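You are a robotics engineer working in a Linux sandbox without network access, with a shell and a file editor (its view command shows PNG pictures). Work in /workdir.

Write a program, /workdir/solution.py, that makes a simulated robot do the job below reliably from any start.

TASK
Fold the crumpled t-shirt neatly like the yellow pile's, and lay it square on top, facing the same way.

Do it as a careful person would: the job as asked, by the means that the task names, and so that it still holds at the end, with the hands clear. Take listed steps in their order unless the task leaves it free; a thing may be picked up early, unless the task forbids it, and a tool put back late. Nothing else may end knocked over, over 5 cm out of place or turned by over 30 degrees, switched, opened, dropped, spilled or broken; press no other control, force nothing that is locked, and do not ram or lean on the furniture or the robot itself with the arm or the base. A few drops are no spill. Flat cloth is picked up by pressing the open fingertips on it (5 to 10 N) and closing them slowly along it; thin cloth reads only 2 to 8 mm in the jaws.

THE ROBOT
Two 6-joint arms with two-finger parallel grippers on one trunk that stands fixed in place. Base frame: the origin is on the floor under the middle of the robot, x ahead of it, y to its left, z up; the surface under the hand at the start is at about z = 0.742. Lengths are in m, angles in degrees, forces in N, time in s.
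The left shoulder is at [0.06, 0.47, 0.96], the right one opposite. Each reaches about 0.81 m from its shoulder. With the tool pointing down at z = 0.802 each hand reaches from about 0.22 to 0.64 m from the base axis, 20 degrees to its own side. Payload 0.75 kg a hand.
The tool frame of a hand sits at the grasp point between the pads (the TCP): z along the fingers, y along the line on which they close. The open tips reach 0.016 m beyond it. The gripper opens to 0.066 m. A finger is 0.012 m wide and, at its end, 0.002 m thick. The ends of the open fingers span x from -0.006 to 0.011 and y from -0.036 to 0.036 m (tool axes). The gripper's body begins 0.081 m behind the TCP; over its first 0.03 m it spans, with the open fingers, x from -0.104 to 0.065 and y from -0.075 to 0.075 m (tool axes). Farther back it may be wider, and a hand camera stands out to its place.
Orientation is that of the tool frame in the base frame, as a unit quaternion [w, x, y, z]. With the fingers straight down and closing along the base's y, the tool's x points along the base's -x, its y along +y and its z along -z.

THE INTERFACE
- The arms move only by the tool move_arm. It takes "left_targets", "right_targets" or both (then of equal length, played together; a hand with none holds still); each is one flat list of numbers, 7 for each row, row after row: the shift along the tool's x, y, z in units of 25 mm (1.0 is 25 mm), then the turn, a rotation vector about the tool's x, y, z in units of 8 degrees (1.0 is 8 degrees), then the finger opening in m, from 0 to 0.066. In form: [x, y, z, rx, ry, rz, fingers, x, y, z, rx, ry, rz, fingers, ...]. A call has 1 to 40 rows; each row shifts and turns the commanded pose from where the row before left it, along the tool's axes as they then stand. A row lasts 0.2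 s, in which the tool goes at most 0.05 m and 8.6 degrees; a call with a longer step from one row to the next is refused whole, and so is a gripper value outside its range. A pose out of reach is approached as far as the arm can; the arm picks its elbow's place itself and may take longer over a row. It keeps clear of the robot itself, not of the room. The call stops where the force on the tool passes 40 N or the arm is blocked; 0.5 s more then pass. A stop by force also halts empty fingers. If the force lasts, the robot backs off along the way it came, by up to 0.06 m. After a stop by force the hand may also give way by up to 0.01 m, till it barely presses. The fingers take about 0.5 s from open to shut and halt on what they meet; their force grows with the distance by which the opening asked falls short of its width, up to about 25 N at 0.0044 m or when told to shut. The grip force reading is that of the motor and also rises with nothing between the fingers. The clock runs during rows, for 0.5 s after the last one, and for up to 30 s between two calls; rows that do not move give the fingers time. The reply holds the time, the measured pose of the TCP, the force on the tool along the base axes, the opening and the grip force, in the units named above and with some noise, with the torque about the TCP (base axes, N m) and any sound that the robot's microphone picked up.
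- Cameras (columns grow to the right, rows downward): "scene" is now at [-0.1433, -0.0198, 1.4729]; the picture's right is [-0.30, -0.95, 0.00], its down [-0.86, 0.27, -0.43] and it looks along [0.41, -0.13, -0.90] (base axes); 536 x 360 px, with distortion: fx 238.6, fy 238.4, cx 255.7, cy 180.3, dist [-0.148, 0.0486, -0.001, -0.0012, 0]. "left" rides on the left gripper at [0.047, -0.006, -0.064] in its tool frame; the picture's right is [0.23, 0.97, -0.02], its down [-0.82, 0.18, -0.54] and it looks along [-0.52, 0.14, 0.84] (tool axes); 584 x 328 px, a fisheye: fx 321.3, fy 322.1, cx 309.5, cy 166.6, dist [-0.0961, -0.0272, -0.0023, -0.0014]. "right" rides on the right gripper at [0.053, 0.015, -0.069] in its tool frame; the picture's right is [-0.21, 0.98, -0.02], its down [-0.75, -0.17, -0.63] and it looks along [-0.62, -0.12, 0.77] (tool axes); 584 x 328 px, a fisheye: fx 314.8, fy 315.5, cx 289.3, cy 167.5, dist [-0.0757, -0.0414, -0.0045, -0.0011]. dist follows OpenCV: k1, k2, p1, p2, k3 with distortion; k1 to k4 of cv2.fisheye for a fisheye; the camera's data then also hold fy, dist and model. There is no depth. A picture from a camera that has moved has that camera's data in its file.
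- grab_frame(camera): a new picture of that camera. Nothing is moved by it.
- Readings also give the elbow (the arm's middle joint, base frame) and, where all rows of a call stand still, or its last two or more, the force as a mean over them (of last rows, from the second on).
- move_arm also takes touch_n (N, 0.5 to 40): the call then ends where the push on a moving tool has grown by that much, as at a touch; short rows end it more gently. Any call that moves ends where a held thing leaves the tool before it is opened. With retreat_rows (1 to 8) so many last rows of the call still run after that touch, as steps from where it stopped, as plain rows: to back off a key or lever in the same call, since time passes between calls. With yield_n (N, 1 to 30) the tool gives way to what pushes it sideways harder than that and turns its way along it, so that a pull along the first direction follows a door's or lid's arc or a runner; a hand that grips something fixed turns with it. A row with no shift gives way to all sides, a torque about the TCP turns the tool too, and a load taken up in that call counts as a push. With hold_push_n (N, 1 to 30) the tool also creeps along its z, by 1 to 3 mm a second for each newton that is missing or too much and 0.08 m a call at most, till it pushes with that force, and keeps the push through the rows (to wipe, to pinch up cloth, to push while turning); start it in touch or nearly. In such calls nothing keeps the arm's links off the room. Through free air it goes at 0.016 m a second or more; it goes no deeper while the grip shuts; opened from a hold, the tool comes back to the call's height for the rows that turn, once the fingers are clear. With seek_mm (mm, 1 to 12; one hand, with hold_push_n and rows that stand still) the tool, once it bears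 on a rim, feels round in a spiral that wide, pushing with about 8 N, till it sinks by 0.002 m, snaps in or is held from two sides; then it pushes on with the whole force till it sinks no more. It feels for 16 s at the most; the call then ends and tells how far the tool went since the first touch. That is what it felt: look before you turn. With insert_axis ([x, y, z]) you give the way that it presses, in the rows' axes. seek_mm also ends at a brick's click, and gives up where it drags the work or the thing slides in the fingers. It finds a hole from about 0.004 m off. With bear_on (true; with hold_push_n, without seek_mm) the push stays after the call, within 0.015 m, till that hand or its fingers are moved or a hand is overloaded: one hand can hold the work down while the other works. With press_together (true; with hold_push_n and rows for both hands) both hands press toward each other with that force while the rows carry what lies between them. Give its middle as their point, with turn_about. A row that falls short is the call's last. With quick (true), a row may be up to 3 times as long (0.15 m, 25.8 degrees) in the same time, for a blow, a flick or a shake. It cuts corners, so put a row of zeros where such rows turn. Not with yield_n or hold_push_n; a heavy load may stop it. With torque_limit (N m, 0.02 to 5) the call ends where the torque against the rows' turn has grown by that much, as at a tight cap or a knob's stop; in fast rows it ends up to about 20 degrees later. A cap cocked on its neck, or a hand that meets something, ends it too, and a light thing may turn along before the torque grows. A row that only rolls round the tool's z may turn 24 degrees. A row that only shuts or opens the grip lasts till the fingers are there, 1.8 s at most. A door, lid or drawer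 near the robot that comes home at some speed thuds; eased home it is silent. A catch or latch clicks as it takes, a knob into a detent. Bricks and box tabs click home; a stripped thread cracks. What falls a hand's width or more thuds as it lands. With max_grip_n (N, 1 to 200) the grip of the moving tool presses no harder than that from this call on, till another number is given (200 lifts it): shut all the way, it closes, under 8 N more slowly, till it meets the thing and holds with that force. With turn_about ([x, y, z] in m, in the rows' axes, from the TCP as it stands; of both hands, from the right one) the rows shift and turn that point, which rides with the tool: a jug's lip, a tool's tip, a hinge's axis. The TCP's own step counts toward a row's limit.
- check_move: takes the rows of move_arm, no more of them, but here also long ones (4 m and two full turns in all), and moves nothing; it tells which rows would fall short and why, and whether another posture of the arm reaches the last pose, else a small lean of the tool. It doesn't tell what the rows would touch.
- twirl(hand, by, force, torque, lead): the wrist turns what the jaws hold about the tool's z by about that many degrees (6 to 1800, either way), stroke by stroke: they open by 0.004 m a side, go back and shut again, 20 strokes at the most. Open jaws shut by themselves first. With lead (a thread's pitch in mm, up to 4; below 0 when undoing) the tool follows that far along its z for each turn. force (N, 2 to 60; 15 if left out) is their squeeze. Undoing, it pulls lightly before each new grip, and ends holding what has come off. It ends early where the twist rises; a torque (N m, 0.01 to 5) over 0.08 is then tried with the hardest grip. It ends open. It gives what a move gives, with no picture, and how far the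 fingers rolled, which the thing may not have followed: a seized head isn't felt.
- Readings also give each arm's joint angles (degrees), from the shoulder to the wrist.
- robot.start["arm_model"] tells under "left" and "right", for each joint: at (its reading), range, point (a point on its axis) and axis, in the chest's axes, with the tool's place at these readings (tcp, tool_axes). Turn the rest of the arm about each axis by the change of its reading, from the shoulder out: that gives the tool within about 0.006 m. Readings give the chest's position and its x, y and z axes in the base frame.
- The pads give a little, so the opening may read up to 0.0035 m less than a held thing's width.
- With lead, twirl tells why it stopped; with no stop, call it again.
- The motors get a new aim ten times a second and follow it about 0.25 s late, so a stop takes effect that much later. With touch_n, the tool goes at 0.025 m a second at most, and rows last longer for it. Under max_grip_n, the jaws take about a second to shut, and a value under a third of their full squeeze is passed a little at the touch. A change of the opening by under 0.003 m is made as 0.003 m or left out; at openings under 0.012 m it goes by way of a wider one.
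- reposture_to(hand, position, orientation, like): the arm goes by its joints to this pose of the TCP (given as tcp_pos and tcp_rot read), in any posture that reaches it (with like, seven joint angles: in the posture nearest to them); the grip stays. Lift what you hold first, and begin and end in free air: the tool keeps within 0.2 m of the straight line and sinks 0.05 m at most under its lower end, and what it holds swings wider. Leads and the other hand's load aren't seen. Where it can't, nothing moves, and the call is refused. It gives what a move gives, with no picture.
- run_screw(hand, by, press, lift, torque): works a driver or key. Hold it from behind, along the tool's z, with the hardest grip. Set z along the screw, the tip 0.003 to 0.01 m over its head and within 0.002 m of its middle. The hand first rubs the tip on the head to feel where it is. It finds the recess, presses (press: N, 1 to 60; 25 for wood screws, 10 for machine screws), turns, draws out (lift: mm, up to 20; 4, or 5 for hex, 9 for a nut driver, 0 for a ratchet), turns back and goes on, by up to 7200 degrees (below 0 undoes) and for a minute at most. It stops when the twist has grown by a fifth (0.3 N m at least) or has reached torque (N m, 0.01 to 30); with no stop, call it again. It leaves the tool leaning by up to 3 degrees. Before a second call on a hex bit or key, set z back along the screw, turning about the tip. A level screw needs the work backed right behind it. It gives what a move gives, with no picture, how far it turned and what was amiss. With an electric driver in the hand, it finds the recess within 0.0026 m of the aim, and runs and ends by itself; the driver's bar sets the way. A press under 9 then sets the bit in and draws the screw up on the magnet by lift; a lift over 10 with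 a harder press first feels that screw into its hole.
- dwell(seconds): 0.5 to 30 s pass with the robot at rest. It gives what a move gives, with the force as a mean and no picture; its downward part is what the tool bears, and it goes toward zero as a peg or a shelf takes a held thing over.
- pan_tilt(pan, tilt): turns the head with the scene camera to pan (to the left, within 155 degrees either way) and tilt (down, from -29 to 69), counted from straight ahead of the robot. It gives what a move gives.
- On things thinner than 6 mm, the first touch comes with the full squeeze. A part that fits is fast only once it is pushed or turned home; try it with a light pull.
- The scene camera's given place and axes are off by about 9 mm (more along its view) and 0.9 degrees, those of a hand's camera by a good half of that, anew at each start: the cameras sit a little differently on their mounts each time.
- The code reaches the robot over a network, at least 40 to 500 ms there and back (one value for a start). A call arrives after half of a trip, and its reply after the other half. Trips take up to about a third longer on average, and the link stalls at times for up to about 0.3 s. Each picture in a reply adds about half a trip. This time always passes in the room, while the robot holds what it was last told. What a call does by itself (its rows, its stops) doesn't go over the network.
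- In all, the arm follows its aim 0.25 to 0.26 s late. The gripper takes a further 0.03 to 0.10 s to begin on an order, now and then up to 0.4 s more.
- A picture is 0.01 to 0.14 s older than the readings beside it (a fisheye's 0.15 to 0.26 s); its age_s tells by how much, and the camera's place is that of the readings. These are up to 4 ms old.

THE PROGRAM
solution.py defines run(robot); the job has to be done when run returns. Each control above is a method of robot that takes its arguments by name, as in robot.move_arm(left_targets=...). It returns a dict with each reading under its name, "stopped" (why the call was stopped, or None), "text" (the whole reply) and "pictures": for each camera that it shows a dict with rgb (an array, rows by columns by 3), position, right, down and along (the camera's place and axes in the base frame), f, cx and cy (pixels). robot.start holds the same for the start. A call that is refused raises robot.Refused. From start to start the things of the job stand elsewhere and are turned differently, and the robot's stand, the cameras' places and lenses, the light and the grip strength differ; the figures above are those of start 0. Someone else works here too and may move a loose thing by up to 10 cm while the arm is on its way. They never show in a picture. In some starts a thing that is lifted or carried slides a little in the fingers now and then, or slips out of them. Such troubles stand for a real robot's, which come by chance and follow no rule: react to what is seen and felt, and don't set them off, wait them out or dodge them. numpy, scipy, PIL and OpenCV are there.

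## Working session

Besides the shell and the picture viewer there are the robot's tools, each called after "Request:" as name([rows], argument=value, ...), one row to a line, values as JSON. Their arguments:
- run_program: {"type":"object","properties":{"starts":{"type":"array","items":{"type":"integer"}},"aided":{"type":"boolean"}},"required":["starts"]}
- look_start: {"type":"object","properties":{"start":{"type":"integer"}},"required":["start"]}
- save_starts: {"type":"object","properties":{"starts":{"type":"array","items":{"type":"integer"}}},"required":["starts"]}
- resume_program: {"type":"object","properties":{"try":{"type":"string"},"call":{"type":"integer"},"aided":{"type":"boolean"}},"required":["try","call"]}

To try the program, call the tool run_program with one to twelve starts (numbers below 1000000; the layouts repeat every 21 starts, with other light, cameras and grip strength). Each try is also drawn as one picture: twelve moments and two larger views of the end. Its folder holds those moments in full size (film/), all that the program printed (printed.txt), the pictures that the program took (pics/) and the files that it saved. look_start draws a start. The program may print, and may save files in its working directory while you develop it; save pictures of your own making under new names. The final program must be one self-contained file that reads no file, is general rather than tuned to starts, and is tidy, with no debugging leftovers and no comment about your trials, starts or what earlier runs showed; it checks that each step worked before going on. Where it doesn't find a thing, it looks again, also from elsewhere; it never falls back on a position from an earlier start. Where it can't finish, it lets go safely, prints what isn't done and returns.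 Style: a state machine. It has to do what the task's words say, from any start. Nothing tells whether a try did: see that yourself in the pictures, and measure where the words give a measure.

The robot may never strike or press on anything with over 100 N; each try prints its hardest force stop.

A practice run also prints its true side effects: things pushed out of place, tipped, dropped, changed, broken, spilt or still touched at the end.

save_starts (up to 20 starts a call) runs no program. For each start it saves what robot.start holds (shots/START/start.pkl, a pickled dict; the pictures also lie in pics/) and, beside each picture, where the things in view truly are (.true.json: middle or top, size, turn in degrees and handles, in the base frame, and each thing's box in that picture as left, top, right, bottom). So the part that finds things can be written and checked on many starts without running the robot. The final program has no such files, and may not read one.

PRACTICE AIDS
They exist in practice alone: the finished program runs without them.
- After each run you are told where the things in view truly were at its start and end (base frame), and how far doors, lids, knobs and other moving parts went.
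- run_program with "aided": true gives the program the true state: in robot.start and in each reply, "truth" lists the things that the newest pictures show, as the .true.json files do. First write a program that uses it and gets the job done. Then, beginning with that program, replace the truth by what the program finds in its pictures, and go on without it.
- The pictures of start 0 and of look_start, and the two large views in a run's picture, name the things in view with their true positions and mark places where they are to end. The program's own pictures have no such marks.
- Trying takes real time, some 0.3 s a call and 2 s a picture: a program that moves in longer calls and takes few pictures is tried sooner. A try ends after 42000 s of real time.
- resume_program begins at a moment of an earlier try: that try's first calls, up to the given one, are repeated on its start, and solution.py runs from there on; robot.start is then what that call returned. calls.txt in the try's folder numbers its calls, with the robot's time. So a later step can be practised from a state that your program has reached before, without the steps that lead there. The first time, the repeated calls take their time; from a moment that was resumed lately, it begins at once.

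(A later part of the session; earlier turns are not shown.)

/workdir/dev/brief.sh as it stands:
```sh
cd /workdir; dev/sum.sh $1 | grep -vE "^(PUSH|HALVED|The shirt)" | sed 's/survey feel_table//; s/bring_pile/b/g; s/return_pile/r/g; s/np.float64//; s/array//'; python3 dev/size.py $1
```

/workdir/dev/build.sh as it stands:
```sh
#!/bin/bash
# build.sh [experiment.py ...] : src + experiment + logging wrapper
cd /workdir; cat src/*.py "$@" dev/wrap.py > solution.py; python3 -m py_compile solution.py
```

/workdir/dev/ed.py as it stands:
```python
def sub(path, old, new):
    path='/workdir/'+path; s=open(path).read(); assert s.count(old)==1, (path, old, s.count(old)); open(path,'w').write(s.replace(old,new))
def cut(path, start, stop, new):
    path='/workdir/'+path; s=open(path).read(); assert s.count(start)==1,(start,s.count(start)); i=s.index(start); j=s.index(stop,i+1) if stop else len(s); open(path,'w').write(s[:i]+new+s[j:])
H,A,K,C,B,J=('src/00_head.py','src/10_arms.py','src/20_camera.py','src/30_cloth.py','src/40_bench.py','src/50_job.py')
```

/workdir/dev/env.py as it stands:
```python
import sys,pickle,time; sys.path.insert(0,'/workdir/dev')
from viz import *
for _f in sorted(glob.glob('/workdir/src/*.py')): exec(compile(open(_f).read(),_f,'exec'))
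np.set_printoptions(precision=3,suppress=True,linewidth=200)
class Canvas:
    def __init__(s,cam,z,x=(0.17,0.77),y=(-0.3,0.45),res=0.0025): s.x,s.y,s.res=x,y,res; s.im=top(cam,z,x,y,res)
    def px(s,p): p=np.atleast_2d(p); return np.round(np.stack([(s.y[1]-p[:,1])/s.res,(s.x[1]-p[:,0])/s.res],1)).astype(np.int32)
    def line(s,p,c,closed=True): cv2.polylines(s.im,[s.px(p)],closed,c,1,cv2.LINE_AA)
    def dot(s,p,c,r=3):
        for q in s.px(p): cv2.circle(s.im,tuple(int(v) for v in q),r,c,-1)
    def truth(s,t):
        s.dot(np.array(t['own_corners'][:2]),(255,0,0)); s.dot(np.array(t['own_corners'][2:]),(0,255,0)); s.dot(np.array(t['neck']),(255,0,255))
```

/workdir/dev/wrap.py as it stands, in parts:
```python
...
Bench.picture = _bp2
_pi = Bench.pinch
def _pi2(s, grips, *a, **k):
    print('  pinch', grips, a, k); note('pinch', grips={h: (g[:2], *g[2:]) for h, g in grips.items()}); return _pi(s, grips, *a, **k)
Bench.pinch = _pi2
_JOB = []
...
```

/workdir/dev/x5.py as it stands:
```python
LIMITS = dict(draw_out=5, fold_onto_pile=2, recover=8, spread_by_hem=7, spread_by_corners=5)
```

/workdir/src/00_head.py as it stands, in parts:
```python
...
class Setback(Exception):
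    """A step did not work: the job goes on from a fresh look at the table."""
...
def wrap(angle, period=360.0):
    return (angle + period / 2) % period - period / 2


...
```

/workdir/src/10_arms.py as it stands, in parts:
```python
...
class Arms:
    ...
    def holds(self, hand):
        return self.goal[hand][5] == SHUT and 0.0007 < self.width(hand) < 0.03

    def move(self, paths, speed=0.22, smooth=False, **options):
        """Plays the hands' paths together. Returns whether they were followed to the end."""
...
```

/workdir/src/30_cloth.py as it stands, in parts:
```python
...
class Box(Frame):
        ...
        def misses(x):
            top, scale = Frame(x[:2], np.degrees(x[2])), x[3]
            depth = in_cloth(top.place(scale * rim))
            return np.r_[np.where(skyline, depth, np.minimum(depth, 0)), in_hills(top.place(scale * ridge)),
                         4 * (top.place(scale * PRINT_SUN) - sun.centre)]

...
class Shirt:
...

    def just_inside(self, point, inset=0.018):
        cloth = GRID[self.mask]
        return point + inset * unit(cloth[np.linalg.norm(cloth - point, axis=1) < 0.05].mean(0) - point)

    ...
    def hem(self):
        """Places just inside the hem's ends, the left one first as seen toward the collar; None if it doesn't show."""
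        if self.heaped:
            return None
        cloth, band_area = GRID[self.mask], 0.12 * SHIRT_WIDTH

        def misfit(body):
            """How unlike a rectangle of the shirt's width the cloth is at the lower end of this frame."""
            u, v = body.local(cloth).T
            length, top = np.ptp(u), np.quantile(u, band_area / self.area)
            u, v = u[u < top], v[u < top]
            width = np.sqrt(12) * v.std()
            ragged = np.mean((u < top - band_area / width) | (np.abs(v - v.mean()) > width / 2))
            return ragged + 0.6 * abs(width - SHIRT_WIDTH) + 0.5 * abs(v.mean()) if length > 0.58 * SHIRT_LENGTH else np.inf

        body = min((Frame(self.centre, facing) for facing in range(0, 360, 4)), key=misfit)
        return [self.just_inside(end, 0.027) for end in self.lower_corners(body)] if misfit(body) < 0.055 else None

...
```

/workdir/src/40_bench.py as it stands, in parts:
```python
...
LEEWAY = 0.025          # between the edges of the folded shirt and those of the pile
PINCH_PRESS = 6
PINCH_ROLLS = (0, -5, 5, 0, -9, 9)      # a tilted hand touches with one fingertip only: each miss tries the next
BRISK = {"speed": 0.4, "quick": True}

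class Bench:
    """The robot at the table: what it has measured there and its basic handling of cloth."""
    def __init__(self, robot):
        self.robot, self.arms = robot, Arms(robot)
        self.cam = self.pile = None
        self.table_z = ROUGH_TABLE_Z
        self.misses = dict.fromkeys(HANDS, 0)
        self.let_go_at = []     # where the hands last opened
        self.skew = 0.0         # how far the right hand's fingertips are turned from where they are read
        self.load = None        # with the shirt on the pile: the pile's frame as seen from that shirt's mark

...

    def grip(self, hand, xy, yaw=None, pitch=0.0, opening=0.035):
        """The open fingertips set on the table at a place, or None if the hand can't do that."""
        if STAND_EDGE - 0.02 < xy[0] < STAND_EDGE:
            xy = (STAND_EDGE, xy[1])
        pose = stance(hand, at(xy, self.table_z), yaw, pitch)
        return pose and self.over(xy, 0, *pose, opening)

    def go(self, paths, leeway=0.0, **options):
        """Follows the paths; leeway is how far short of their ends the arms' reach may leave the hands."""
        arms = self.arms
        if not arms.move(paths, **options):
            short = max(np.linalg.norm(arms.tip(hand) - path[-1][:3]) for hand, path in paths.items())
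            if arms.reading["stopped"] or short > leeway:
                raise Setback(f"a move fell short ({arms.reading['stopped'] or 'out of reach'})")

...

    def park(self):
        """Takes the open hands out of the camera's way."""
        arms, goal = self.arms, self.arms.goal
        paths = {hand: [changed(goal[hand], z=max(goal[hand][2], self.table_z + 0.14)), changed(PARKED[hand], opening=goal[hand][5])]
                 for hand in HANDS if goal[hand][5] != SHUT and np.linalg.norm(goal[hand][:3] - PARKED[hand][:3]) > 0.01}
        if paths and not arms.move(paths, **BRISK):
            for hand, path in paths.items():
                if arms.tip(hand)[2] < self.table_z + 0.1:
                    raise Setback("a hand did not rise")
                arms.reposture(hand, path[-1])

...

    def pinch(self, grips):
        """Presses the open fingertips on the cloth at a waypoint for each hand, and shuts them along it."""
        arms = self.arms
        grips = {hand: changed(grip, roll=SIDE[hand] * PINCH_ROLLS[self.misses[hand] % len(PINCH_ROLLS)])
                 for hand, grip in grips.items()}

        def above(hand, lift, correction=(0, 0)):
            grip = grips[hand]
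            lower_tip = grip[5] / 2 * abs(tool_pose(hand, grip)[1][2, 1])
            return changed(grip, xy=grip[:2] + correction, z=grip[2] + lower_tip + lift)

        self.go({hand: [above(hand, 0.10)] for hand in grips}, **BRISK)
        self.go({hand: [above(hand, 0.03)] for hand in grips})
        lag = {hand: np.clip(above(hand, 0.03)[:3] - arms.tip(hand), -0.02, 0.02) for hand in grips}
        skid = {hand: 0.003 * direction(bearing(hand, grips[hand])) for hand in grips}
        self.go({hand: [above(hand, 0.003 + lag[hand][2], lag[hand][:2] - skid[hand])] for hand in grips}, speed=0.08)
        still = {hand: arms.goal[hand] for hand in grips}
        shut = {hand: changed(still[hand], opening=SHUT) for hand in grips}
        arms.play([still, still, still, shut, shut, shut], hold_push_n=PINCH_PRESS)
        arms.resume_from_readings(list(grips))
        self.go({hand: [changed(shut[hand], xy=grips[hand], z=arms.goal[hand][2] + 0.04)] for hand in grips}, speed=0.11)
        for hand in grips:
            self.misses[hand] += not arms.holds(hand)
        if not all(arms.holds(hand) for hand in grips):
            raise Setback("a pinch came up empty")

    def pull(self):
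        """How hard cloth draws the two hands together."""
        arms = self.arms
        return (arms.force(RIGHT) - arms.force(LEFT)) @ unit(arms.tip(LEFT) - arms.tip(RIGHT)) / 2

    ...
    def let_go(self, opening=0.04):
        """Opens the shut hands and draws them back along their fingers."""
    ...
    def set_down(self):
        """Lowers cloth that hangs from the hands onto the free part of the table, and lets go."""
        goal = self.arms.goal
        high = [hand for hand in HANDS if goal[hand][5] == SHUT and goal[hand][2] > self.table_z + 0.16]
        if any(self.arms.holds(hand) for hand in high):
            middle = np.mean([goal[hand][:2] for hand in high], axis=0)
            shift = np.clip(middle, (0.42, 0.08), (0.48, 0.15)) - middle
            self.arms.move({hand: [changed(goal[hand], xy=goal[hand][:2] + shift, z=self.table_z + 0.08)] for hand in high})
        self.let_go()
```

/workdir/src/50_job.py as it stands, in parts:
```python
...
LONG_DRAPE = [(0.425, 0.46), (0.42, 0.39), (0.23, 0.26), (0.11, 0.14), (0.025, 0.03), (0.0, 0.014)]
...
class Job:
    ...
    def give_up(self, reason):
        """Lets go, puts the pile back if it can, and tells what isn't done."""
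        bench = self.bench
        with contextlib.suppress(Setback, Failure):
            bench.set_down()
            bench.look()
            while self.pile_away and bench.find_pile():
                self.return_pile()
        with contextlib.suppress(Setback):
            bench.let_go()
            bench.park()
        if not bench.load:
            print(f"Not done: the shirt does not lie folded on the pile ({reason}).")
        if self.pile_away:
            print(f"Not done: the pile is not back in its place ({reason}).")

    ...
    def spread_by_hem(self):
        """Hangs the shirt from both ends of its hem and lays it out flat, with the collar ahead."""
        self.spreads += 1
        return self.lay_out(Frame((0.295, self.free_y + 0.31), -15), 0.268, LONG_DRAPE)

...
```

```bash
cd /workdir && cp -r src old/v056 && python3 - <<'E'
import sys; sys.path.insert(0,'dev')
from ed import *
sub(B,"pitch=0.0, opening=0.035):","pitch=0.0, opening=PINCH_OPENING):")
sub(B,"PINCH_PRESS = 6\n","PINCH_OPENING, PINCH_PRESS = 0.046, 6\n")
sub(B,'BRISK = {"speed": 0.4, "quick": True}','BRISK, WARY = {"speed": 0.4, "quick": True}, {"speed": 0.12}')
sub(B,"def park(self):","def park(self, pace=BRISK):")
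sub(B,"if paths and not arms.move(paths, **BRISK):","if paths and not arms.move(paths, **pace):")
sub(B,'''    def pinch(self, grips):
        """Presses the open fingertips on the cloth at a waypoint for each hand, and shuts them along it."""
''','''    def pinch(self, grips):
        """Takes up the cloth at a waypoint for each hand. A hand that comes up empty tries again."""
        for _ in range(3):
            self.press_and_shut(grips)
            grips = {hand: grip for hand, grip in grips.items() if not self.arms.holds(hand)}
            if not grips:
                return
            self.misses.update(grips.keys())
        raise Setback("a pinch came up empty")

    def press_and_shut(self, grips):
        """Presses the open fingertips on the cloth, shuts them along it and lifts them a little."""
''')
sub(B,'''        for hand in grips:
            self.misses[hand] += not arms.holds(hand)
        if not all(arms.holds(hand) for hand in grips):
            raise Setback("a pinch came up empty")

    def pull''','''
    def pull''')
sub(B,"self.misses = dict.fromkeys(HANDS, 0)","self.misses = collections.Counter()")
sub(B,'''onto the free part of the table, and lets go."""''','''onto the free part of the table, lets go and withdraws slowly."""''')
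sub(B,'''for hand in high})
        self.let_go()
''','''for hand in high})
        self.let_go()
        self.park(WARY)
''')
sub(J,"            bench.park()\n","            bench.park(WARY)\n")
sub(C,"self.just_inside(end, 0.027)","self.just_inside(end, 0.03)")
sub(C,"inset=0.018):","inset=0.021):")
sub(J,"-15), 0.268, LONG_DRAPE","-15), 0.264, LONG_DRAPE")
sub('dev/wrap.py',"_pi = Bench.pinch","_pi = Bench.press_and_shut")
sub('dev/wrap.py',"Bench.pinch = _pi2","Bench.press_and_shut = _pi2")
E
cat dev/mock.py | head -70; cat dev/ids.py; cat dev/sum.sh
```

```text
# mock.py RUN:ev ... : runs solution.py's Job on a kinematic stand-in that shows these pictures in turn
import sys,pickle,os,numpy as np
from scipy.spatial.transform import Rotation
os.makedirs('/tmp/mock',exist_ok=True)
pics=[pickle.load(open(f'/workdir/runs/{a.split(":")[0].replace("_","_start")}/ev.pkl','rb'))[int(a.split(':')[1])] for a in sys.argv[1:]]
G={}; exec(compile(open('/workdir/solution.py').read(),'/workdir/solution.py','exec'),G); os.chdir('/tmp/mock')
if os.path.exists('log.txt'): os.remove('log.txt')
class R:
    class Refused(Exception): pass
    start=pickle.load(open('/workdir/shots/0/start.pkl','rb'))
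    def __init__(s): s.r={k:v for k,v in s.start.items() if k!='pictures'}; s.r.update(stopped=None,text=''); s.i=0
    def move_arm(s,**k):
        for h in ('left','right'):
            if h+'_targets' not in k: continue
            w,x,y,z=s.r[h+'_tcp_rot']; rot=Rotation.from_quat([x,y,z,w]); p=np.array(s.r[h+'_tcp_pos']); rows=np.reshape(k[h+'_targets'],(-1,7))
            for row in rows:
                q=3 if k.get('quick') else 1
                assert np.linalg.norm(row[:3])*0.025<=0.05*q and np.linalg.norm(row[3:6])*8<=8.6*q and 0<=row[6]<=0.066
                p=p+rot.apply(row[:3]*0.025); rot=rot*Rotation.from_rotvec(row[3:6]*8,degrees=True)
            x,y,z,w=rot.as_quat(); s.r.update({h+'_tcp_pos':p,h+'_tcp_rot':[w,x,y,z],h+'_gripper_width':max(row[6],0.004)})
        s.r['t']=round(s.r['t']+0.2*len(rows)+0.6,1); return dict(s.r)
    def grab_frame(s,camera):
        s.i+=1; return dict(s.r,pictures={'scene':pics[s.i-1]['cam']})
    def pan_tilt(s,**k): return dict(s.r)
e=pics[0]
def survey(self):
    b=self.bench; b.cam,b.table_z,b.pile_height=e['cam'],e['zt'],e['ph']; b.look(); b.find_pile(); self.home=b.pile; return self.assess
G['Job'].survey=survey
G['run'](R()); print(open('log.txt').read())
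_IDS = {(240.5, 252.8): 3, (276.4, 270.2): 102, (327.2, 262.5): 54, (315.2, 263.2): 23, (304.4, 263.2): 33, (233.3, 282.4): 8, (232.0, 255.3): 42, (250.0, 252.0): 5, (311.7, 269.2): 17, (309.2, 269.6): 62, (320.2, 278.7): 21, (314.0, 276.4): 9, (284.1, 282.6): 2, (268.2, 274.0): 57, (333.3, 270.8): 11, (233.9, 264.6): 25, (275.8, 273.9): 13, (289.2, 266.2): 6, (295.7, 274.6): 14, (276.6, 264.3): 19, (271.8, 264.7): 119, (254.1, 266.4): 53, (279.3, 284.1): 24, (268.7, 256.4): 104, (268.8, 277.5): 36, (232.8, 282.0): 103, (290.8, 264.9): 111, (322.1, 253.1): 41, (291.0, 266.1): 7, (238.6, 255.7): 0, (264.3, 276.7): 115, (279.2, 276.8): 44, (268.6, 261.2): 22, (248.2, 264.4): 20, (232.4, 268.1): 10, (255.9, 267.3): 18, (306.6, 280.2): 15, (298.2, 273.0): 32, (231.9, 267.5): 12, (278.5, 260.3): 107, (267.3, 256.2): 16, (293.0, 272.8): 4, (238.1, 278.3): 1}
def which(robot):
    p = robot.start['pictures']['scene']; return _IDS.get((round(float(p['f']), 1), round(float(p['cx']), 1)), -1)
#!/bin/bash
# sum.sh RUN : state sequences and messages
cd /workdir; date
for d in $(ls -dv runs/$1_start*); do echo "== ${d##*start}: $(grep -E '^STATE' $d/log.txt | awk '$2!="assess"{printf "%s ",$2}')"; grep -vE '^(STATE|  )' $d/log.txt | grep -v "pile: stop" | cut -c1-200; done
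```

```bash
cd /workdir && dev/build.sh dev/x5.py && r=036_1; python3 dev/mock.py $r:0 $r:1 $r:3 $r:5 $r:7 $r:8 $r:9 $r:10 $r:10 $r:10 $r:12 $r:12 $r:13 $r:14 $r:14 | grep -vE "^  " | head -40; ls -d runs/055_* runs/054_* runs/053_*
```

```text
STATE assess call 2 wall 0
STATE spread_by_corners call 3 wall 0
STATE assess call 18 wall 1
STATE spread_by_hem call 20 wall 1
STATE assess call 29 wall 1
STATE fold_in_half call 31 wall 1
STATE assess call 40 wall 1
HALVED 0.59 (array([0.42 , 0.176]), -58.2, array([0.213, 0.185]), array([-0.01,  0.  ]))
STATE bring_pile call 42 wall 2
PUSH 180 0.33 len 0.11 aim [ 0.387 -0.298] 13 miss [-0.01  -0.004] 4.0 skew 2.8 []
STATE bring_pile call 48 wall 2
PUSH 90 0.6 len 0.18 aim [ 0.378 -0.127] -11 miss [-0.004 -0.002] -1.8 skew 1.5 []
STATE assess call 54 wall 2
HALVED 0.59 (array([0.42 , 0.177]), -58.0, array([0.213, 0.186]), array([-0.01,  0.  ]))
STATE take_crease call 55 wall 2
take_crease: a pinch took the upper half only
STATE recover call 60 wall 3
STATE assess call 63 wall 3
HALVED 0.59 (array([0.42 , 0.177]), -58.0, array([0.213, 0.186]), array([-0.01,  0.  ]))
STATE take_crease call 64 wall 3
take_crease: a pinch took the upper half only
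STATE recover call 69 wall 3
STATE assess call 72 wall 3
HALVED 0.59 (array([0.42 , 0.177]), -58.0, array([0.213, 0.186]), array([-0.01,  0.  ]))
STATE take_crease call 73 wall 3
STATE fold_onto_pile call 78 wall 3
STATE inspect call 84 wall 3
DISORDER 0.3 (array([-0.009,  0.002]), 0) []
STATE smooth call 86 wall 3
STATE inspect call 88 wall 3
DISORDER 0.3 (array([-0.009,  0.002]), 0) []
STATE return_pile call 90 wall 4
PUSH -90 0.99 len 0.2 aim [ 0.419 -0.319] 19 miss [-0.011  0.008] 0.3 skew 1.8 []
STATE return_pile call 96 wall 4
PUSH 0 0.5 len 0.1 aim [ 0.5   -0.291] -2 miss [ 0.004 -0.005] -0.5 skew 1.4 []
STATE return_pile call 102 wall 4
STATE inspect call 102 wall 4
DISORDER 0.19 (array([-0.009,  0.002]), 0) []
The shirt lies folded on the pile.

runs/053_start1
runs/053_start10
runs/053_start11
runs/053_start14
runs/053_start16
runs/053_start17
runs/053_start18
runs/053_start2
runs/053_start23
runs/053_start3
runs/053_start4
runs/053_start5
runs/054_start0
runs/054_start1
runs/054_start10
runs/054_start11
runs/054_start14
runs/054_start16
runs/054_start17
runs/054_start2
runs/054_start23
runs/054_start3
runs/054_start4
runs/054_start8
runs/055_start0
runs/055_start1
runs/055_start12
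runs/055_start13
runs/055_start15
runs/055_start2
runs/055_start20
runs/055_start21
runs/055_start23
runs/055_start6
runs/055_start7
runs/055_start9
```

Request:
run_program(starts=[0,1,2,23,44,65,6,9,15,16,19,11], aided=true)

```text
start 0: the program ran to its end; ended at 364 s after 180 calls; force stops 0; side effects: none; picture: runs/057_start0/film.png
truly, at the start (base frame, m): yellow souvenir t-shirt middle [0.412, 0.068, 0.77], its own corners (two of the hem, then the upper outer ends) [[0.347, 0.073, 0.744], [0.392, -0.007, 0.744], [0.427, -0.027, 0.743], [0.352, 0.14, 0.743]], the middle of its top edge [0.514, 0.068, 0.744], 20% lying open; folded yellow t-shirt middle [0.323, -0.268, 0.773], turned -83.0 degrees; folded yellow t-shirt middle [0.335, -0.26, 0.752], turned -86.0 degrees
truly, at the end (base frame, m): yellow souvenir t-shirt middle [0.325, -0.269, 0.795], its own corners (two of the hem, then the upper outer ends) [[0.419, -0.246, 0.788], [0.384, -0.302, 0.789], [0.337, -0.236, 0.798], [0.342, -0.285, 0.792]], the middle of its top edge [0.441, -0.249, 0.785], 28% lying open; folded yellow t-shirt middle [0.34, -0.269, 0.773], turned -90.0 degrees

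start 1: the program ran to its end; ended at 216 s after 112 calls; force stops 0; side effects: none; picture: runs/057_start1/film.png
truly, at the start (base frame, m): yellow souvenir t-shirt middle [0.494, 0.022, 0.767], its own corners (two of the hem, then the upper outer ends) [[0.432, 0.045, 0.741], [0.454, -0.044, 0.741], [0.482, -0.074, 0.74], [0.456, 0.108, 0.74]], the middle of its top edge [0.592, -0.006, 0.741], 20% lying open; folded yellow t-shirt middle [0.505, -0.301, 0.77], turned -95.0 degrees; folded yellow t-shirt middle [0.515, -0.304, 0.749], turned -98.0 degrees
truly, at the end (base frame, m): yellow souvenir t-shirt middle [0.494, -0.295, 0.793], its own corners (two of the hem, then the upper outer ends) [[0.562, -0.318, 0.791], [0.586, -0.358, 0.785], [0.482, -0.273, 0.799], [0.551, -0.334, 0.783]], the middle of its top edge [0.606, -0.319, 0.782], 28% lying open

start 2: the program ran to its end; ended at 208 s after 107 calls; force stops 0; side effects: none; picture: runs/057_start2/film.png
truly, at the start (base frame, m): yellow souvenir t-shirt middle [0.459, -0.115, 0.768], its own corners (two of the hem, then the upper outer ends) [[0.394, -0.113, 0.741], [0.443, -0.19, 0.741], [0.479, -0.209, 0.741], [0.396, -0.045, 0.741]], the middle of its top edge [0.561, -0.11, 0.741], 20% lying open; folded yellow t-shirt middle [0.445, -0.505, 0.771], turned -88.0 degrees; folded yellow t-shirt middle [0.458, -0.496, 0.75], turned -90.0 degrees
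truly, at the end (base frame, m): yellow souvenir t-shirt middle [0.429, -0.513, 0.794], its own corners (two of the hem, then the upper outer ends) [[0.508, -0.512, 0.792], [0.502, -0.57, 0.793], [0.436, -0.476, 0.79], [0.471, -0.563, 0.782]], the middle of its top edge [0.541, -0.491, 0.783], 27% lying open; folded yellow t-shirt middle [0.442, -0.507, 0.771], turned -87.0 degrees; folded yellow t-shirt middle [0.453, -0.503, 0.75], turned -88.0 degrees

start 23: the program ran to its end; ended at 186 s after 107 calls; force stops 0; side effects: none; picture: runs/057_start23/film.png
truly, at the start (base frame, m): yellow souvenir t-shirt middle [0.459, -0.115, 0.768], its own corners (two of the hem, then the upper outer ends) [[0.394, -0.113, 0.741], [0.443, -0.19, 0.741], [0.479, -0.209, 0.741], [0.396, -0.045, 0.741]], the middle of its top edge [0.561, -0.11, 0.741], 20% lying open; folded yellow t-shirt middle [0.445, -0.505, 0.771], turned -88.0 degrees; folded yellow t-shirt middle [0.458, -0.496, 0.75], turned -90.0 degrees
truly, at the end (base frame, m): yellow souvenir t-shirt middle [0.422, -0.512, 0.791], its own corners (two of the hem, then the upper outer ends) [[0.498, -0.498, 0.783], [0.499, -0.546, 0.789], [0.447, -0.471, 0.79], [0.45, -0.547, 0.782]], the middle of its top edge [0.542, -0.504, 0.783], 30% lying open; folded yellow t-shirt middle [0.441, -0.508, 0.771], turned -88.0 degrees; folded yellow t-shirt middle [0.453, -0.503, 0.75], turned -88.0 degrees

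start 44: the program ran to its end; ended at 239 s after 107 calls; force stops 0; side effects: none; picture: runs/057_start44/film.png
truly, at the start (base frame, m): yellow souvenir t-shirt middle [0.459, -0.115, 0.768], its own corners (two of the hem, then the upper outer ends) [[0.394, -0.113, 0.741], [0.443, -0.19, 0.741], [0.479, -0.209, 0.741], [0.396, -0.046, 0.741]], the middle of its top edge [0.561, -0.11, 0.741], 20% lying open; folded yellow t-shirt middle [0.445, -0.505, 0.771], turned -88.0 degrees; folded yellow t-shirt middle [0.457, -0.497, 0.75], turned -90.0 degrees
truly, at the end (base frame, m): yellow souvenir t-shirt middle [0.423, -0.515, 0.793], its own corners (two of the hem, then the upper outer ends) [[0.495, -0.505, 0.783], [0.498, -0.53, 0.784], [0.446, -0.482, 0.79], [0.458, -0.551, 0.782]], the middle of its top edge [0.547, -0.512, 0.783], 31% lying open; folded yellow t-shirt middle [0.445, -0.511, 0.771], turned -89.0 degrees; folded yellow t-shirt middle [0.457, -0.508, 0.75], turned -89.0 degrees

start 65: the program ran to its end; ended at 202 s after 113 calls; force stops 0; side effects: none; picture: runs/057_start65/film.png
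truly, at the start (base frame, m): yellow souvenir t-shirt middle [0.459, -0.115, 0.768], its own corners (two of the hem, then the upper outer ends) [[0.394, -0.113, 0.741], [0.443, -0.19, 0.741], [0.479, -0.209, 0.741], [0.396, -0.046, 0.741]], the middle of its top edge [0.561, -0.11, 0.741], 20% lying open; folded yellow t-shirt middle [0.445, -0.505, 0.771], turned -88.0 degrees; folded yellow t-shirt middle [0.457, -0.497, 0.75], turned -90.0 degrees
truly, at the end (base frame, m): yellow souvenir t-shirt middle [0.413, -0.499, 0.793], its own corners (two of the hem, then the upper outer ends) [[0.492, -0.493, 0.788], [0.489, -0.522, 0.789], [0.431, -0.452, 0.79], [0.459, -0.554, 0.782]], the middle of its top edge [0.534, -0.489, 0.783], 28% lying open; folded yellow t-shirt middle [0.434, -0.503, 0.771], turned -86.0 degrees; folded yellow t-shirt middle [0.442, -0.496, 0.75], turned -87.0 degrees

start 6: the program ran to its end; ended at 308 s after 148 calls; force stops 0; side effects: none; picture: runs/057_start6/film.png
truly, at the start (base frame, m): yellow souvenir t-shirt middle [0.434, -0.015, 0.775], its own corners (two of the hem, then the upper outer ends) [[0.369, -0.023, 0.749], [0.429, -0.093, 0.749], [0.468, -0.106, 0.748], [0.362, 0.044, 0.748]], the middle of its top edge [0.534, 0.004, 0.749], 21% lying open; folded yellow t-shirt middle [0.321, -0.427, 0.778], turned -109.0 degrees; folded yellow t-shirt middle [0.33, -0.426, 0.757], turned -111.0 degrees
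truly, at the end (base frame, m): yellow souvenir t-shirt middle [0.322, -0.416, 0.801], its own corners (two of the hem, then the upper outer ends) [[0.403, -0.429, 0.797], [0.37, -0.47, 0.802], [0.357, -0.391, 0.797], [0.352, -0.467, 0.789]], the middle of its top edge [0.438, -0.441, 0.79], 29% lying open; folded yellow t-shirt middle [0.332, -0.423, 0.778], turned -106.0 degrees; folded yellow t-shirt middle [0.341, -0.428, 0.757], turned -106.0 degrees

start 9: the program ran to its end; ended at 165 s after 95 calls; force stops 0; side effects: none; picture: runs/057_start9/film.png
truly, at the start (base frame, m): yellow souvenir t-shirt middle [0.448, -0.033, 0.768], its own corners (two of the hem, then the upper outer ends) [[0.389, -0.004, 0.742], [0.402, -0.095, 0.742], [0.427, -0.127, 0.741], [0.419, 0.056, 0.741]], the middle of its top edge [0.543, -0.071, 0.742], 20% lying open; folded yellow t-shirt middle [0.392, -0.302, 0.771], turned -80.0 degrees; folded yellow t-shirt middle [0.403, -0.293, 0.75], turned -83.0 degrees
truly, at the end (base frame, m): yellow souvenir t-shirt middle [0.365, -0.3, 0.794], its own corners (two of the hem, then the upper outer ends) [[0.443, -0.278, 0.791], [0.43, -0.305, 0.792], [0.376, -0.246, 0.793], [0.413, -0.318, 0.782]], the middle of its top edge [0.478, -0.272, 0.783], 28% lying open; folded yellow t-shirt middle [0.378, -0.298, 0.771], turned -78.0 degrees; folded yellow t-shirt middle [0.387, -0.292, 0.75], turned -78.0 degrees

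start 15: the program ran to its end; ended at 191 s after 107 calls; force stops 0; side effects: none; picture: runs/057_start15/film.png
truly, at the start (base frame, m): yellow souvenir t-shirt middle [0.442, 0.008, 0.761], its own corners (two of the hem, then the upper outer ends) [[0.378, 0.022, 0.734], [0.412, -0.063, 0.734], [0.444, -0.089, 0.734], [0.393, 0.087, 0.734]], the middle of its top edge [0.543, -0.007, 0.734], 20% lying open; folded yellow t-shirt middle [0.329, -0.289, 0.764], turned -71.0 degrees; folded yellow t-shirt middle [0.338, -0.28, 0.743], turned -74.0 degrees
truly, at the end (base frame, m): yellow souvenir t-shirt middle [0.334, -0.285, 0.786], its own corners (two of the hem, then the upper outer ends) [[0.398, -0.307, 0.779], [0.423, -0.333, 0.778], [0.3, -0.256, 0.792], [0.408, -0.291, 0.775]], the middle of its top edge [0.455, -0.275, 0.776], 29% lying open; folded yellow t-shirt middle [0.354, -0.287, 0.764], turned -76.0 degrees

start 16: the program ran to its end; ended at 168 s after 89 calls; force stops 0; side effects: none; picture: runs/057_start16/film.png
truly, at the start (base frame, m): yellow souvenir t-shirt middle [0.466, -0.033, 0.759], its own corners (two of the hem, then the upper outer ends) [[0.402, -0.019, 0.733], [0.437, -0.104, 0.733], [0.469, -0.129, 0.732], [0.416, 0.046, 0.732]], the middle of its top edge [0.567, -0.046, 0.733], 20% lying open; folded yellow t-shirt middle [0.339, -0.306, 0.762], turned -86.0 degrees; folded yellow t-shirt middle [0.349, -0.302, 0.741], turned -88.0 degrees
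truly, at the end (base frame, m): yellow souvenir t-shirt middle [0.316, -0.307, 0.785], its own corners (two of the hem, then the upper outer ends) [[0.402, -0.268, 0.774], [0.391, -0.299, 0.778], [0.346, -0.262, 0.785], [0.331, -0.34, 0.774]], the middle of its top edge [0.433, -0.298, 0.774], 29% lying open; folded yellow t-shirt middle [0.338, -0.31, 0.762], turned -89.0 degrees; folded yellow t-shirt middle [0.346, -0.309, 0.741], turned -88.0 degrees

start 19: the program ran to its end; ended at 182 s after 101 calls; force stops 0; side effects: none; picture: runs/057_start19/film.png
truly, at the start (base frame, m): yellow souvenir t-shirt middle [0.427, -0.122, 0.771], its own corners (two of the hem, then the upper outer ends) [[0.37, -0.088, 0.745], [0.376, -0.18, 0.745], [0.398, -0.214, 0.744], [0.405, -0.031, 0.744]], the middle of its top edge [0.518, -0.167, 0.745], 21% lying open; folded yellow t-shirt middle [0.304, -0.479, 0.774], turned -103.0 degrees; folded yellow t-shirt middle [0.314, -0.483, 0.753], turned -106.0 degrees
truly, at the end (base frame, m): yellow souvenir t-shirt middle [0.312, -0.473, 0.795], its own corners (two of the hem, then the upper outer ends) [[0.394, -0.485, 0.787], [0.359, -0.525, 0.792], [0.336, -0.445, 0.793], [0.344, -0.515, 0.786]], the middle of its top edge [0.422, -0.51, 0.786], 30% lying open; folded yellow t-shirt middle [0.324, -0.481, 0.774], turned -106.0 degrees; folded yellow t-shirt middle [0.335, -0.488, 0.753], turned -104.0 degrees

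start 11: the program ran to its end; ended at 192 s after 102 calls; force stops 0; side effects: none; picture: runs/057_start11/film.png
truly, at the start (base frame, m): yellow souvenir t-shirt middle [0.437, -0.104, 0.776], its own corners (two of the hem, then the upper outer ends) [[0.372, -0.097, 0.75], [0.414, -0.178, 0.75], [0.449, -0.2, 0.749], [0.38, -0.03, 0.749]], the middle of its top edge [0.538, -0.108, 0.75], 21% lying open; folded yellow t-shirt middle [0.47, -0.344, 0.779], turned -95.0 degrees; folded yellow t-shirt middle [0.48, -0.346, 0.758], turned -98.0 degrees
truly, at the end (base frame, m): yellow souvenir t-shirt middle [0.444, -0.335, 0.8], its own corners (two of the hem, then the upper outer ends) [[0.504, -0.342, 0.791], [0.541, -0.387, 0.791], [0.461, -0.304, 0.799], [0.462, -0.37, 0.791]], the middle of its top edge [0.559, -0.349, 0.792], 28% lying open; folded yellow t-shirt middle [0.464, -0.343, 0.779], turned -95.0 degrees
```

```bash
cd /workdir && dev/brief.sh 057; for d in runs/057_*; do echo $d $(grep -c "^  pinch" $d/log.txt); done
```

```text
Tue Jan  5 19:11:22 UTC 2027
== 0:  spread_by_corners draw_out stretch spread_by_corners spread_by_hem draw_out stretch spread_by_corners spread_by_hem spread_by_hem fold_in_half b b take_crease fold_onto_pile inspect smooth inspect r r inspect 
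DISORDER 0.2 (([0.006, 0.003]), -2) ((0.041), [[-116, -85], [79, -93], [89, 88], [-112, 79]])
DISORDER 0.47 (([0.006, 0.003]), 1) ((0.034), [[-110, -103], [81, -95], [89, 88], [-112, 80]])
DISORDER 0.22 (([0.006, 0.003]), 1) ((0.033), [[-112, 87], [-112, -98], [79, -91], [89, 92]])
== 1:  spread_by_corners spread_by_hem spread_by_hem fold_in_half b b take_crease fold_onto_pile inspect smooth inspect r r r inspect 
DISORDER 0.53 (([0.017, 0.002]), 0) ((0.039), [[-96, -73], [90, -83], [106, 101], [-105, 91]])
DISORDER 0.51 (([0.016, 0.006]), 0) ((0.037), [[-97, -84], [88, -84], [106, 102], [-110, 89]])
DISORDER 0.32 (([0.016, 0.006]), 0) ((0.039), [[-99, -81], [86, -85], [103, 105], [-111, 87]])
== 2:  spread_by_corners spread_by_hem fold_in_half b b b take_crease fold_onto_pile inspect smooth inspect r r r inspect 
DISORDER 0.46 (([ 0.015, -0.001]), -1) ((0.045), [[-109, -91], [86, -91], [96, 81], [-119, 62]])
DISORDER 0.44 (([ 0.014, -0.001]), 0) ((0.037), [[-106, -102], [80, -95], [96, 82], [-120, 62]])
DISORDER 0.28 (([ 0.014, -0.001]), 0) ((0.036), [[-129, 82], [-108, -89], [71, -75], [86, 101]])
== 6:  spread_by_corners draw_out stretch spread_by_corners spread_by_hem spread_by_hem fold_in_half b b b take_crease fold_onto_pile inspect smooth inspect r r r inspect 
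DISORDER 0.17 (([0.003, 0.005]), 0) ((0.037), [[-115, -76], [92, -94], [97, 102], [-111, 82]])
DISORDER 0.17 (([0.003, 0.005]), -1) ((0.037), [[-116, -79], [93, -93], [97, 102], [-111, 83]])
DISORDER 0.1 (([0.003, 0.005]), 0) ((0.036), [[-119, -74], [90, -92], [96, 104], [-112, 87]])
== 9:  spread_by_corners spread_by_hem fold_in_half b b take_crease fold_onto_pile inspect smooth inspect r r inspect 
DISORDER 0.15 (([ 0.002, -0.005]), 1) ((0.033), [[-119, -86], [95, -84], [88, 85], [-120, 63]])
DISORDER 0.21 (([ 0.003, -0.005]), 2) ((0.032), [[-118, -93], [96, -86], [88, 85], [-120, 63]])
DISORDER 0.13 (([ 0.003, -0.005]), 2) ((0.034), [[-124, 65], [-119, -89], [98, -78], [85, 91]])
== 11:  spread_by_corners spread_by_hem fold_in_half b b take_crease fold_onto_pile inspect smooth inspect r r r inspect 
DISORDER 0.31 (([-0.01 ,  0.002]), 1) ((0.036), [[-110, -69], [91, -87], [78, 99], [-126, 94]])
DISORDER 0.34 (([-0.011,  0.002]), 1) ((0.027), [[-111, -82], [92, -88], [78, 98], [-126, 94]])
DISORDER 0.21 (([-0.011,  0.002]), 1) ((0.029), [[-110, -86], [93, -95], [81, 92], [-119, 91]])
== 15:  spread_by_corners spread_by_hem spread_by_hem fold_in_half b b take_crease fold_onto_pile inspect smooth inspect r r inspect 
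DISORDER 0.31 (([ 0.008, -0.005]), 0) ((0.036), [[-111, -82], [109, -63], [98, 102], [-109, 87]])
DISORDER 0.31 (([ 0.006, -0.003]), 0) ((0.036), [[-110, -91], [106, -64], [98, 103], [-110, 88]])
DISORDER 0.13 (([ 0.007, -0.003]), 0) ((0.036), [[-109, 95], [-111, -83], [106, -62], [98, 108]])
== 16:  spread_by_corners spread_by_hem fold_in_half b take_crease fold_onto_pile inspect smooth inspect r r inspect 
DISORDER 0.27 (([-0.003,  0.002]), 2) ((0.037), [[-117, -87], [97, -87], [76, 97], [-132, 81]])
DISORDER 0.38 (([-0.002,  0.001]), 3) ((0.035), [[-116, -101], [98, -86], [76, 97], [-133, 80]])
DISORDER 0.23 (([-0.003,  0.   ]), 3) ((0.034), [[-132, 88], [-119, -92], [94, -84], [76, 100]])
== 19:  spread_by_corners spread_by_hem fold_in_half b b take_crease fold_onto_pile inspect smooth inspect r r r inspect 
DISORDER 0.35 (([0.   , 0.003]), 1) ((0.035), [[-103, -87], [96, -90], [91, 102], [-113, 86]])
DISORDER 0.31 (([-0.001,  0.003]), 1) ((0.036), [[-111, -83], [96, -92], [91, 101], [-113, 86]])
DISORDER 0.06 (([-0.001,  0.003]), 1) ((0.035), [[-116, -79], [91, -94], [91, 98], [-111, 91]])
== 23:  spread_by_corners spread_by_hem fold_in_half b b b take_crease fold_onto_pile inspect smooth inspect r r r inspect 
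DISORDER 0.27 (([-0.003,  0.003]), 2) ((0.038), [[-115, -94], [90, -102], [81, 95], [-125, 75]])
DISORDER 0.47 (([-0.007, -0.003]), 3) ((0.033), [[-119, -104], [91, -106], [82, 90], [-125, 72]])
DISORDER 0.53 (([-0.007, -0.003]), 3) ((0.032), [[-135, 80], [-126, -95], [85, -95], [73, 100]])
== 44:  spread_by_corners spread_by_hem fold_in_half b b b take_crease fold_onto_pile inspect smooth inspect r r r inspect 
DISORDER 0.26 (([-0.001,  0.001]), 2) ((0.046), [[-122, -87], [96, -91], [89, 87], [-124, 76]])
DISORDER 0.53 (([-0.002, -0.006]), 3) ((0.033), [[-124, -102], [96, -97], [83, 89], [-131, 67]])
DISORDER 0.47 (([-0.002, -0.006]), 3) ((0.034), [[-134, 85], [-133, -89], [88, -85], [80, 96]])
== 65:  spread_by_corners spread_by_hem fold_in_half b b take_crease fold_onto_pile inspect smooth inspect r r r r r inspect 
DISORDER 0.26 (([-0.   ,  0.008]), 1) ((0.041), [[-114, -86], [88, -93], [90, 90], [-117, 80]])
DISORDER 0.36 (([0.001, 0.012]), 0) ((0.04), [[-113, -90], [87, -94], [95, 88], [-118, 80]])
DISORDER 0.24 (([0.001, 0.012]), 0) ((0.04), [[-126, 98], [-126, -72], [75, -79], [85, 102]])
057_start0   fit 189 | L   89 R  -94 W  183 far  107 near -123 | L   94 R  -99 W  193 far  106 near -135 | L   94 R -109 W  203 far  106 near -135
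057_start1   fit 186 | L   89 R  -91 W  180 far  107 near -122 | L  104 R  -87 W  191 far  116 near -134 | L  104 R  -91 W  195 far  112 near -135
057_start2   fit 186 | L   88 R  -93 W  181 far  108 near -119 | L   87 R  -97 W  184 far  114 near -131 | L   88 R -105 W  193 far  110 near -131
057_start6   fit 188 | L   91 R  -94 W  185 far  108 near -118 | L  103 R  -95 W  198 far  116 near -131 | L  103 R  -94 W  197 far  116 near -131
057_start9   fit 186 | L   90 R  -91 W  181 far  107 near -120 | L   94 R  -91 W  185 far  112 near -131 | L   93 R -100 W  193 far  112 near -131
057_start11  fit 186 | L   88 R  -91 W  179 far  107 near -123 | L  101 R  -93 W  194 far  102 near -136 | L  100 R  -97 W  197 far  101 near -136
057_start15  fit 186 | L   90 R  -94 W  184 far  108 near -122 | L  106 R  -93 W  199 far  109 near -133 | L  107 R -101 W  208 far  110 near -134
057_start16  fit 188 | L   89 R  -93 W  182 far  107 near -123 | L  103 R  -96 W  199 far  108 near -135 | L  102 R -102 W  204 far  108 near -135
057_start19  fit 187 | L   90 R  -92 W  182 far  107 near -117 | L  106 R  -95 W  201 far  106 near -129 | L  105 R  -98 W  203 far  105 near -129
057_start23  fit 186 | L   88 R  -92 W  180 far  108 near -120 | L   98 R -103 W  201 far  110 near -133 | L   96 R -111 W  207 far  107 near -134
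057_start44  fit 186 | L   88 R  -93 W  181 far  108 near -120 | L   96 R -101 W  197 far  109 near -132 | L   94 R -110 W  204 far  108 near -132
057_start65  fit 187 | L   88 R  -93 W  181 far  109 near -120 | L   96 R  -91 W  187 far  106 near -132 | L   97 R  -90 W  187 far  105 near -133
runs/057_start0 12
runs/057_start1 5
runs/057_start11 4
runs/057_start15 5
runs/057_start16 4
runs/057_start19 4
runs/057_start2 4
runs/057_start23 4
runs/057_start44 4
runs/057_start6 8
runs/057_start65 4
runs/057_start9 4
```

View /workdir/m1.png

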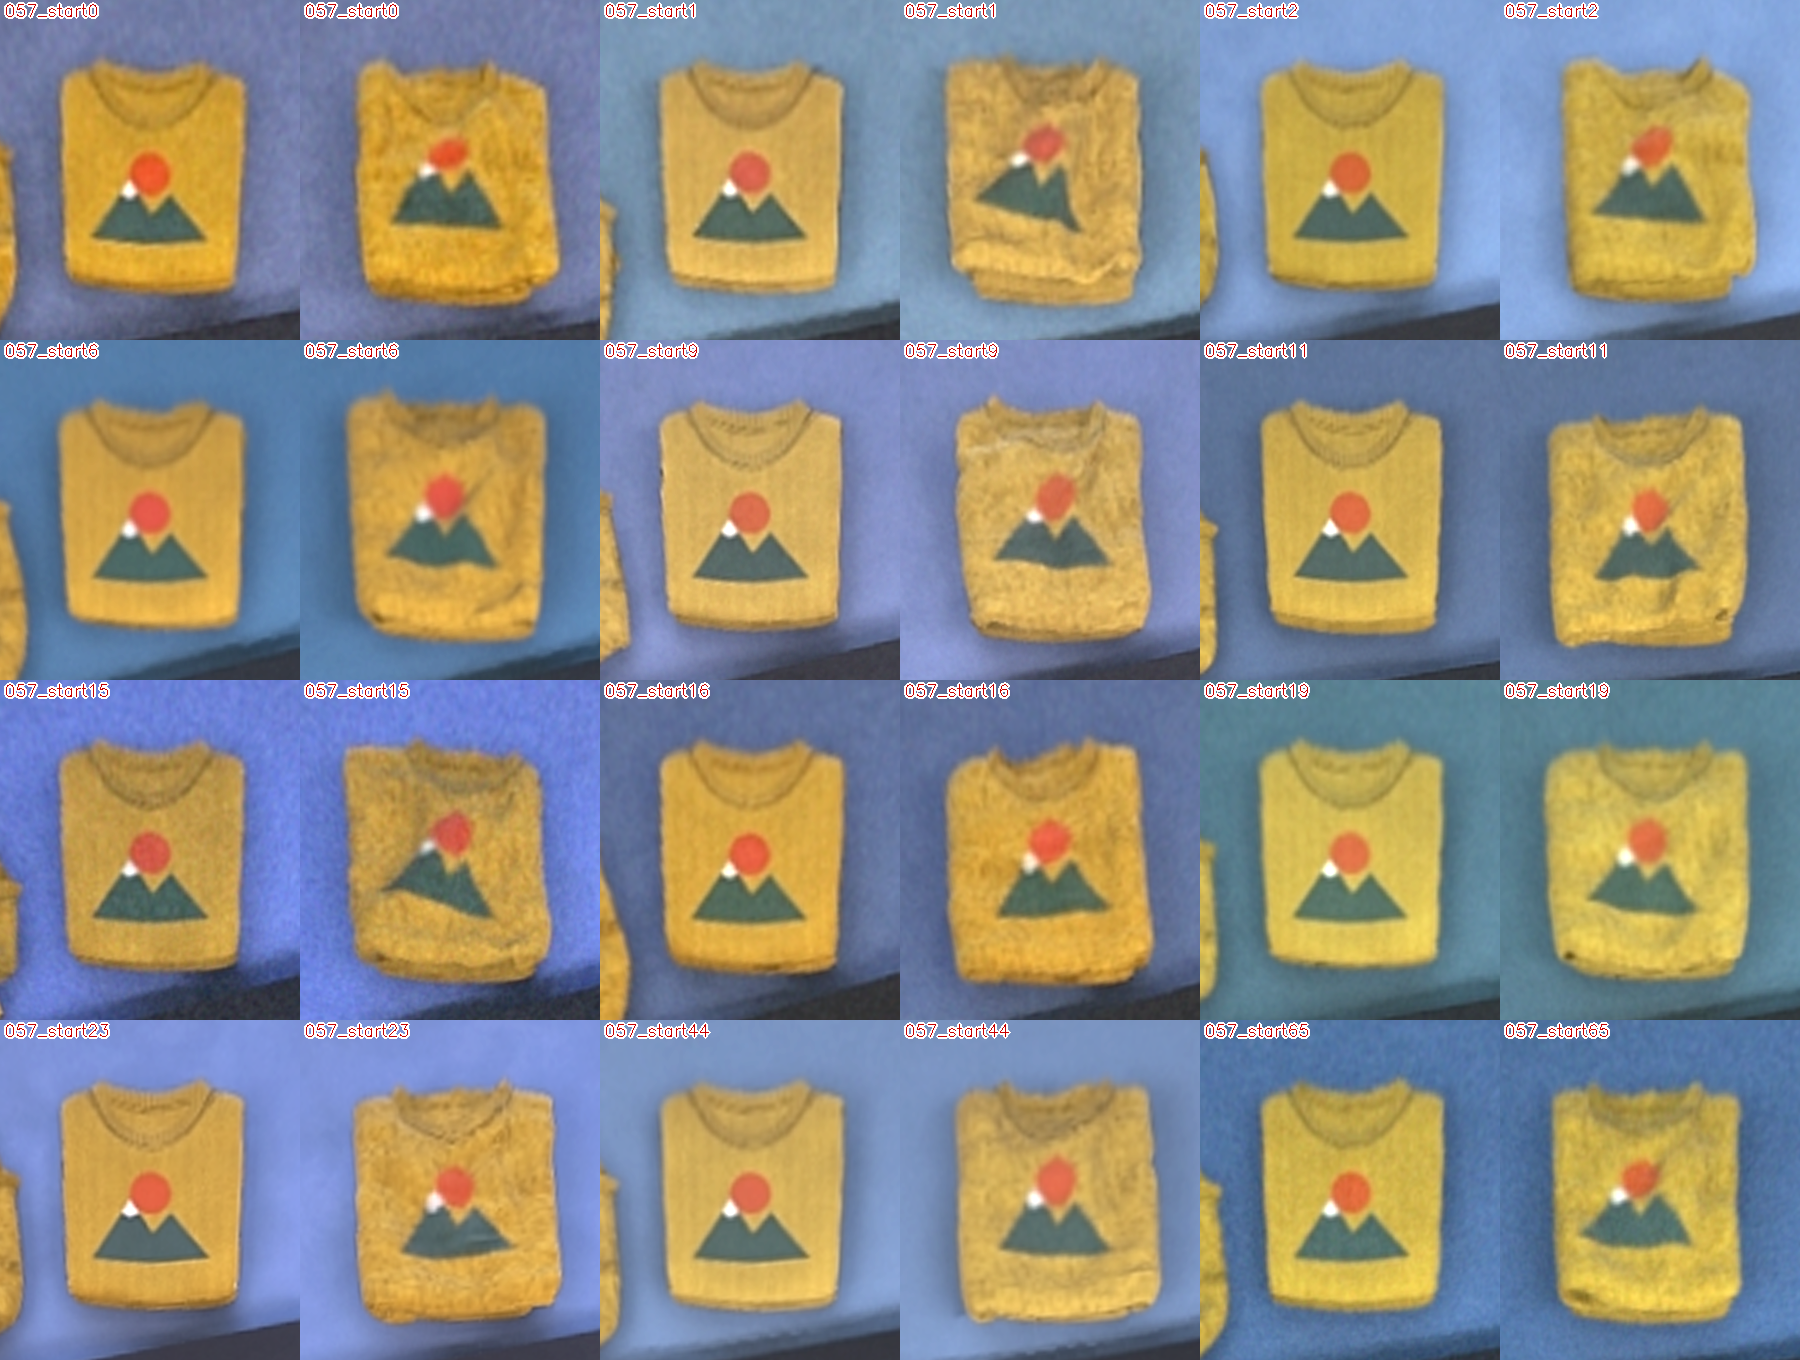

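```bash
cd /workdir && cat dev/seq.py | head -40; COLS=6 python3 dev/seq.py 057 0 6 1 15
```

```text
# seq.py RUN starts... : top views of every look
import sys; sys.path.insert(0,'/workdir/dev')
from env import *
run=sys.argv[1]; rows=[]
res=float(os.environ.get('RES',0.004))
for s in sys.argv[2:]:
    ev=pickle.load(open(f'runs/{run}_start{s}/ev.pkl','rb')); ims=[]; cv=None
    for i,e in enumerate(ev):
        if e['kind']=='pic' and 'look' in e['who']:
            cv=Canvas(e['cam'],e['zt']+0.005,x=(0.17,0.80),y=(float(os.environ.get('Y0',-0.3)),0.5),res=res); lab(cv.im,f'{s}:{i}#{e["n"]}'); ims.append(cv.im)
            for t in (e['truth'] or []):
                if 'own_corners' in t and t.get('lies_open') is not None and os.environ.get('T'): cv.truth(t)
        if e['kind']=='pinch' and cv is not None:
            for h,g in e['grips'].items():
                if g: cv.dot(g[0],(0,0,255) if h=='left' else (0,0,0),2)
    rows.append(ims)
n=max(len(r) for r in rows)
cols=int(os.environ.get('COLS',n))
n=-(-n//cols)*cols
sheet([im for r in rows for im in r+[r[0]*0]*(n-len(r))],cols,'m1.png')
```

```bash
cd /workdir && T=1 RES=0.003 COLS=7 python3 dev/seq.py 057 0 6
```

```text
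(no output)
```

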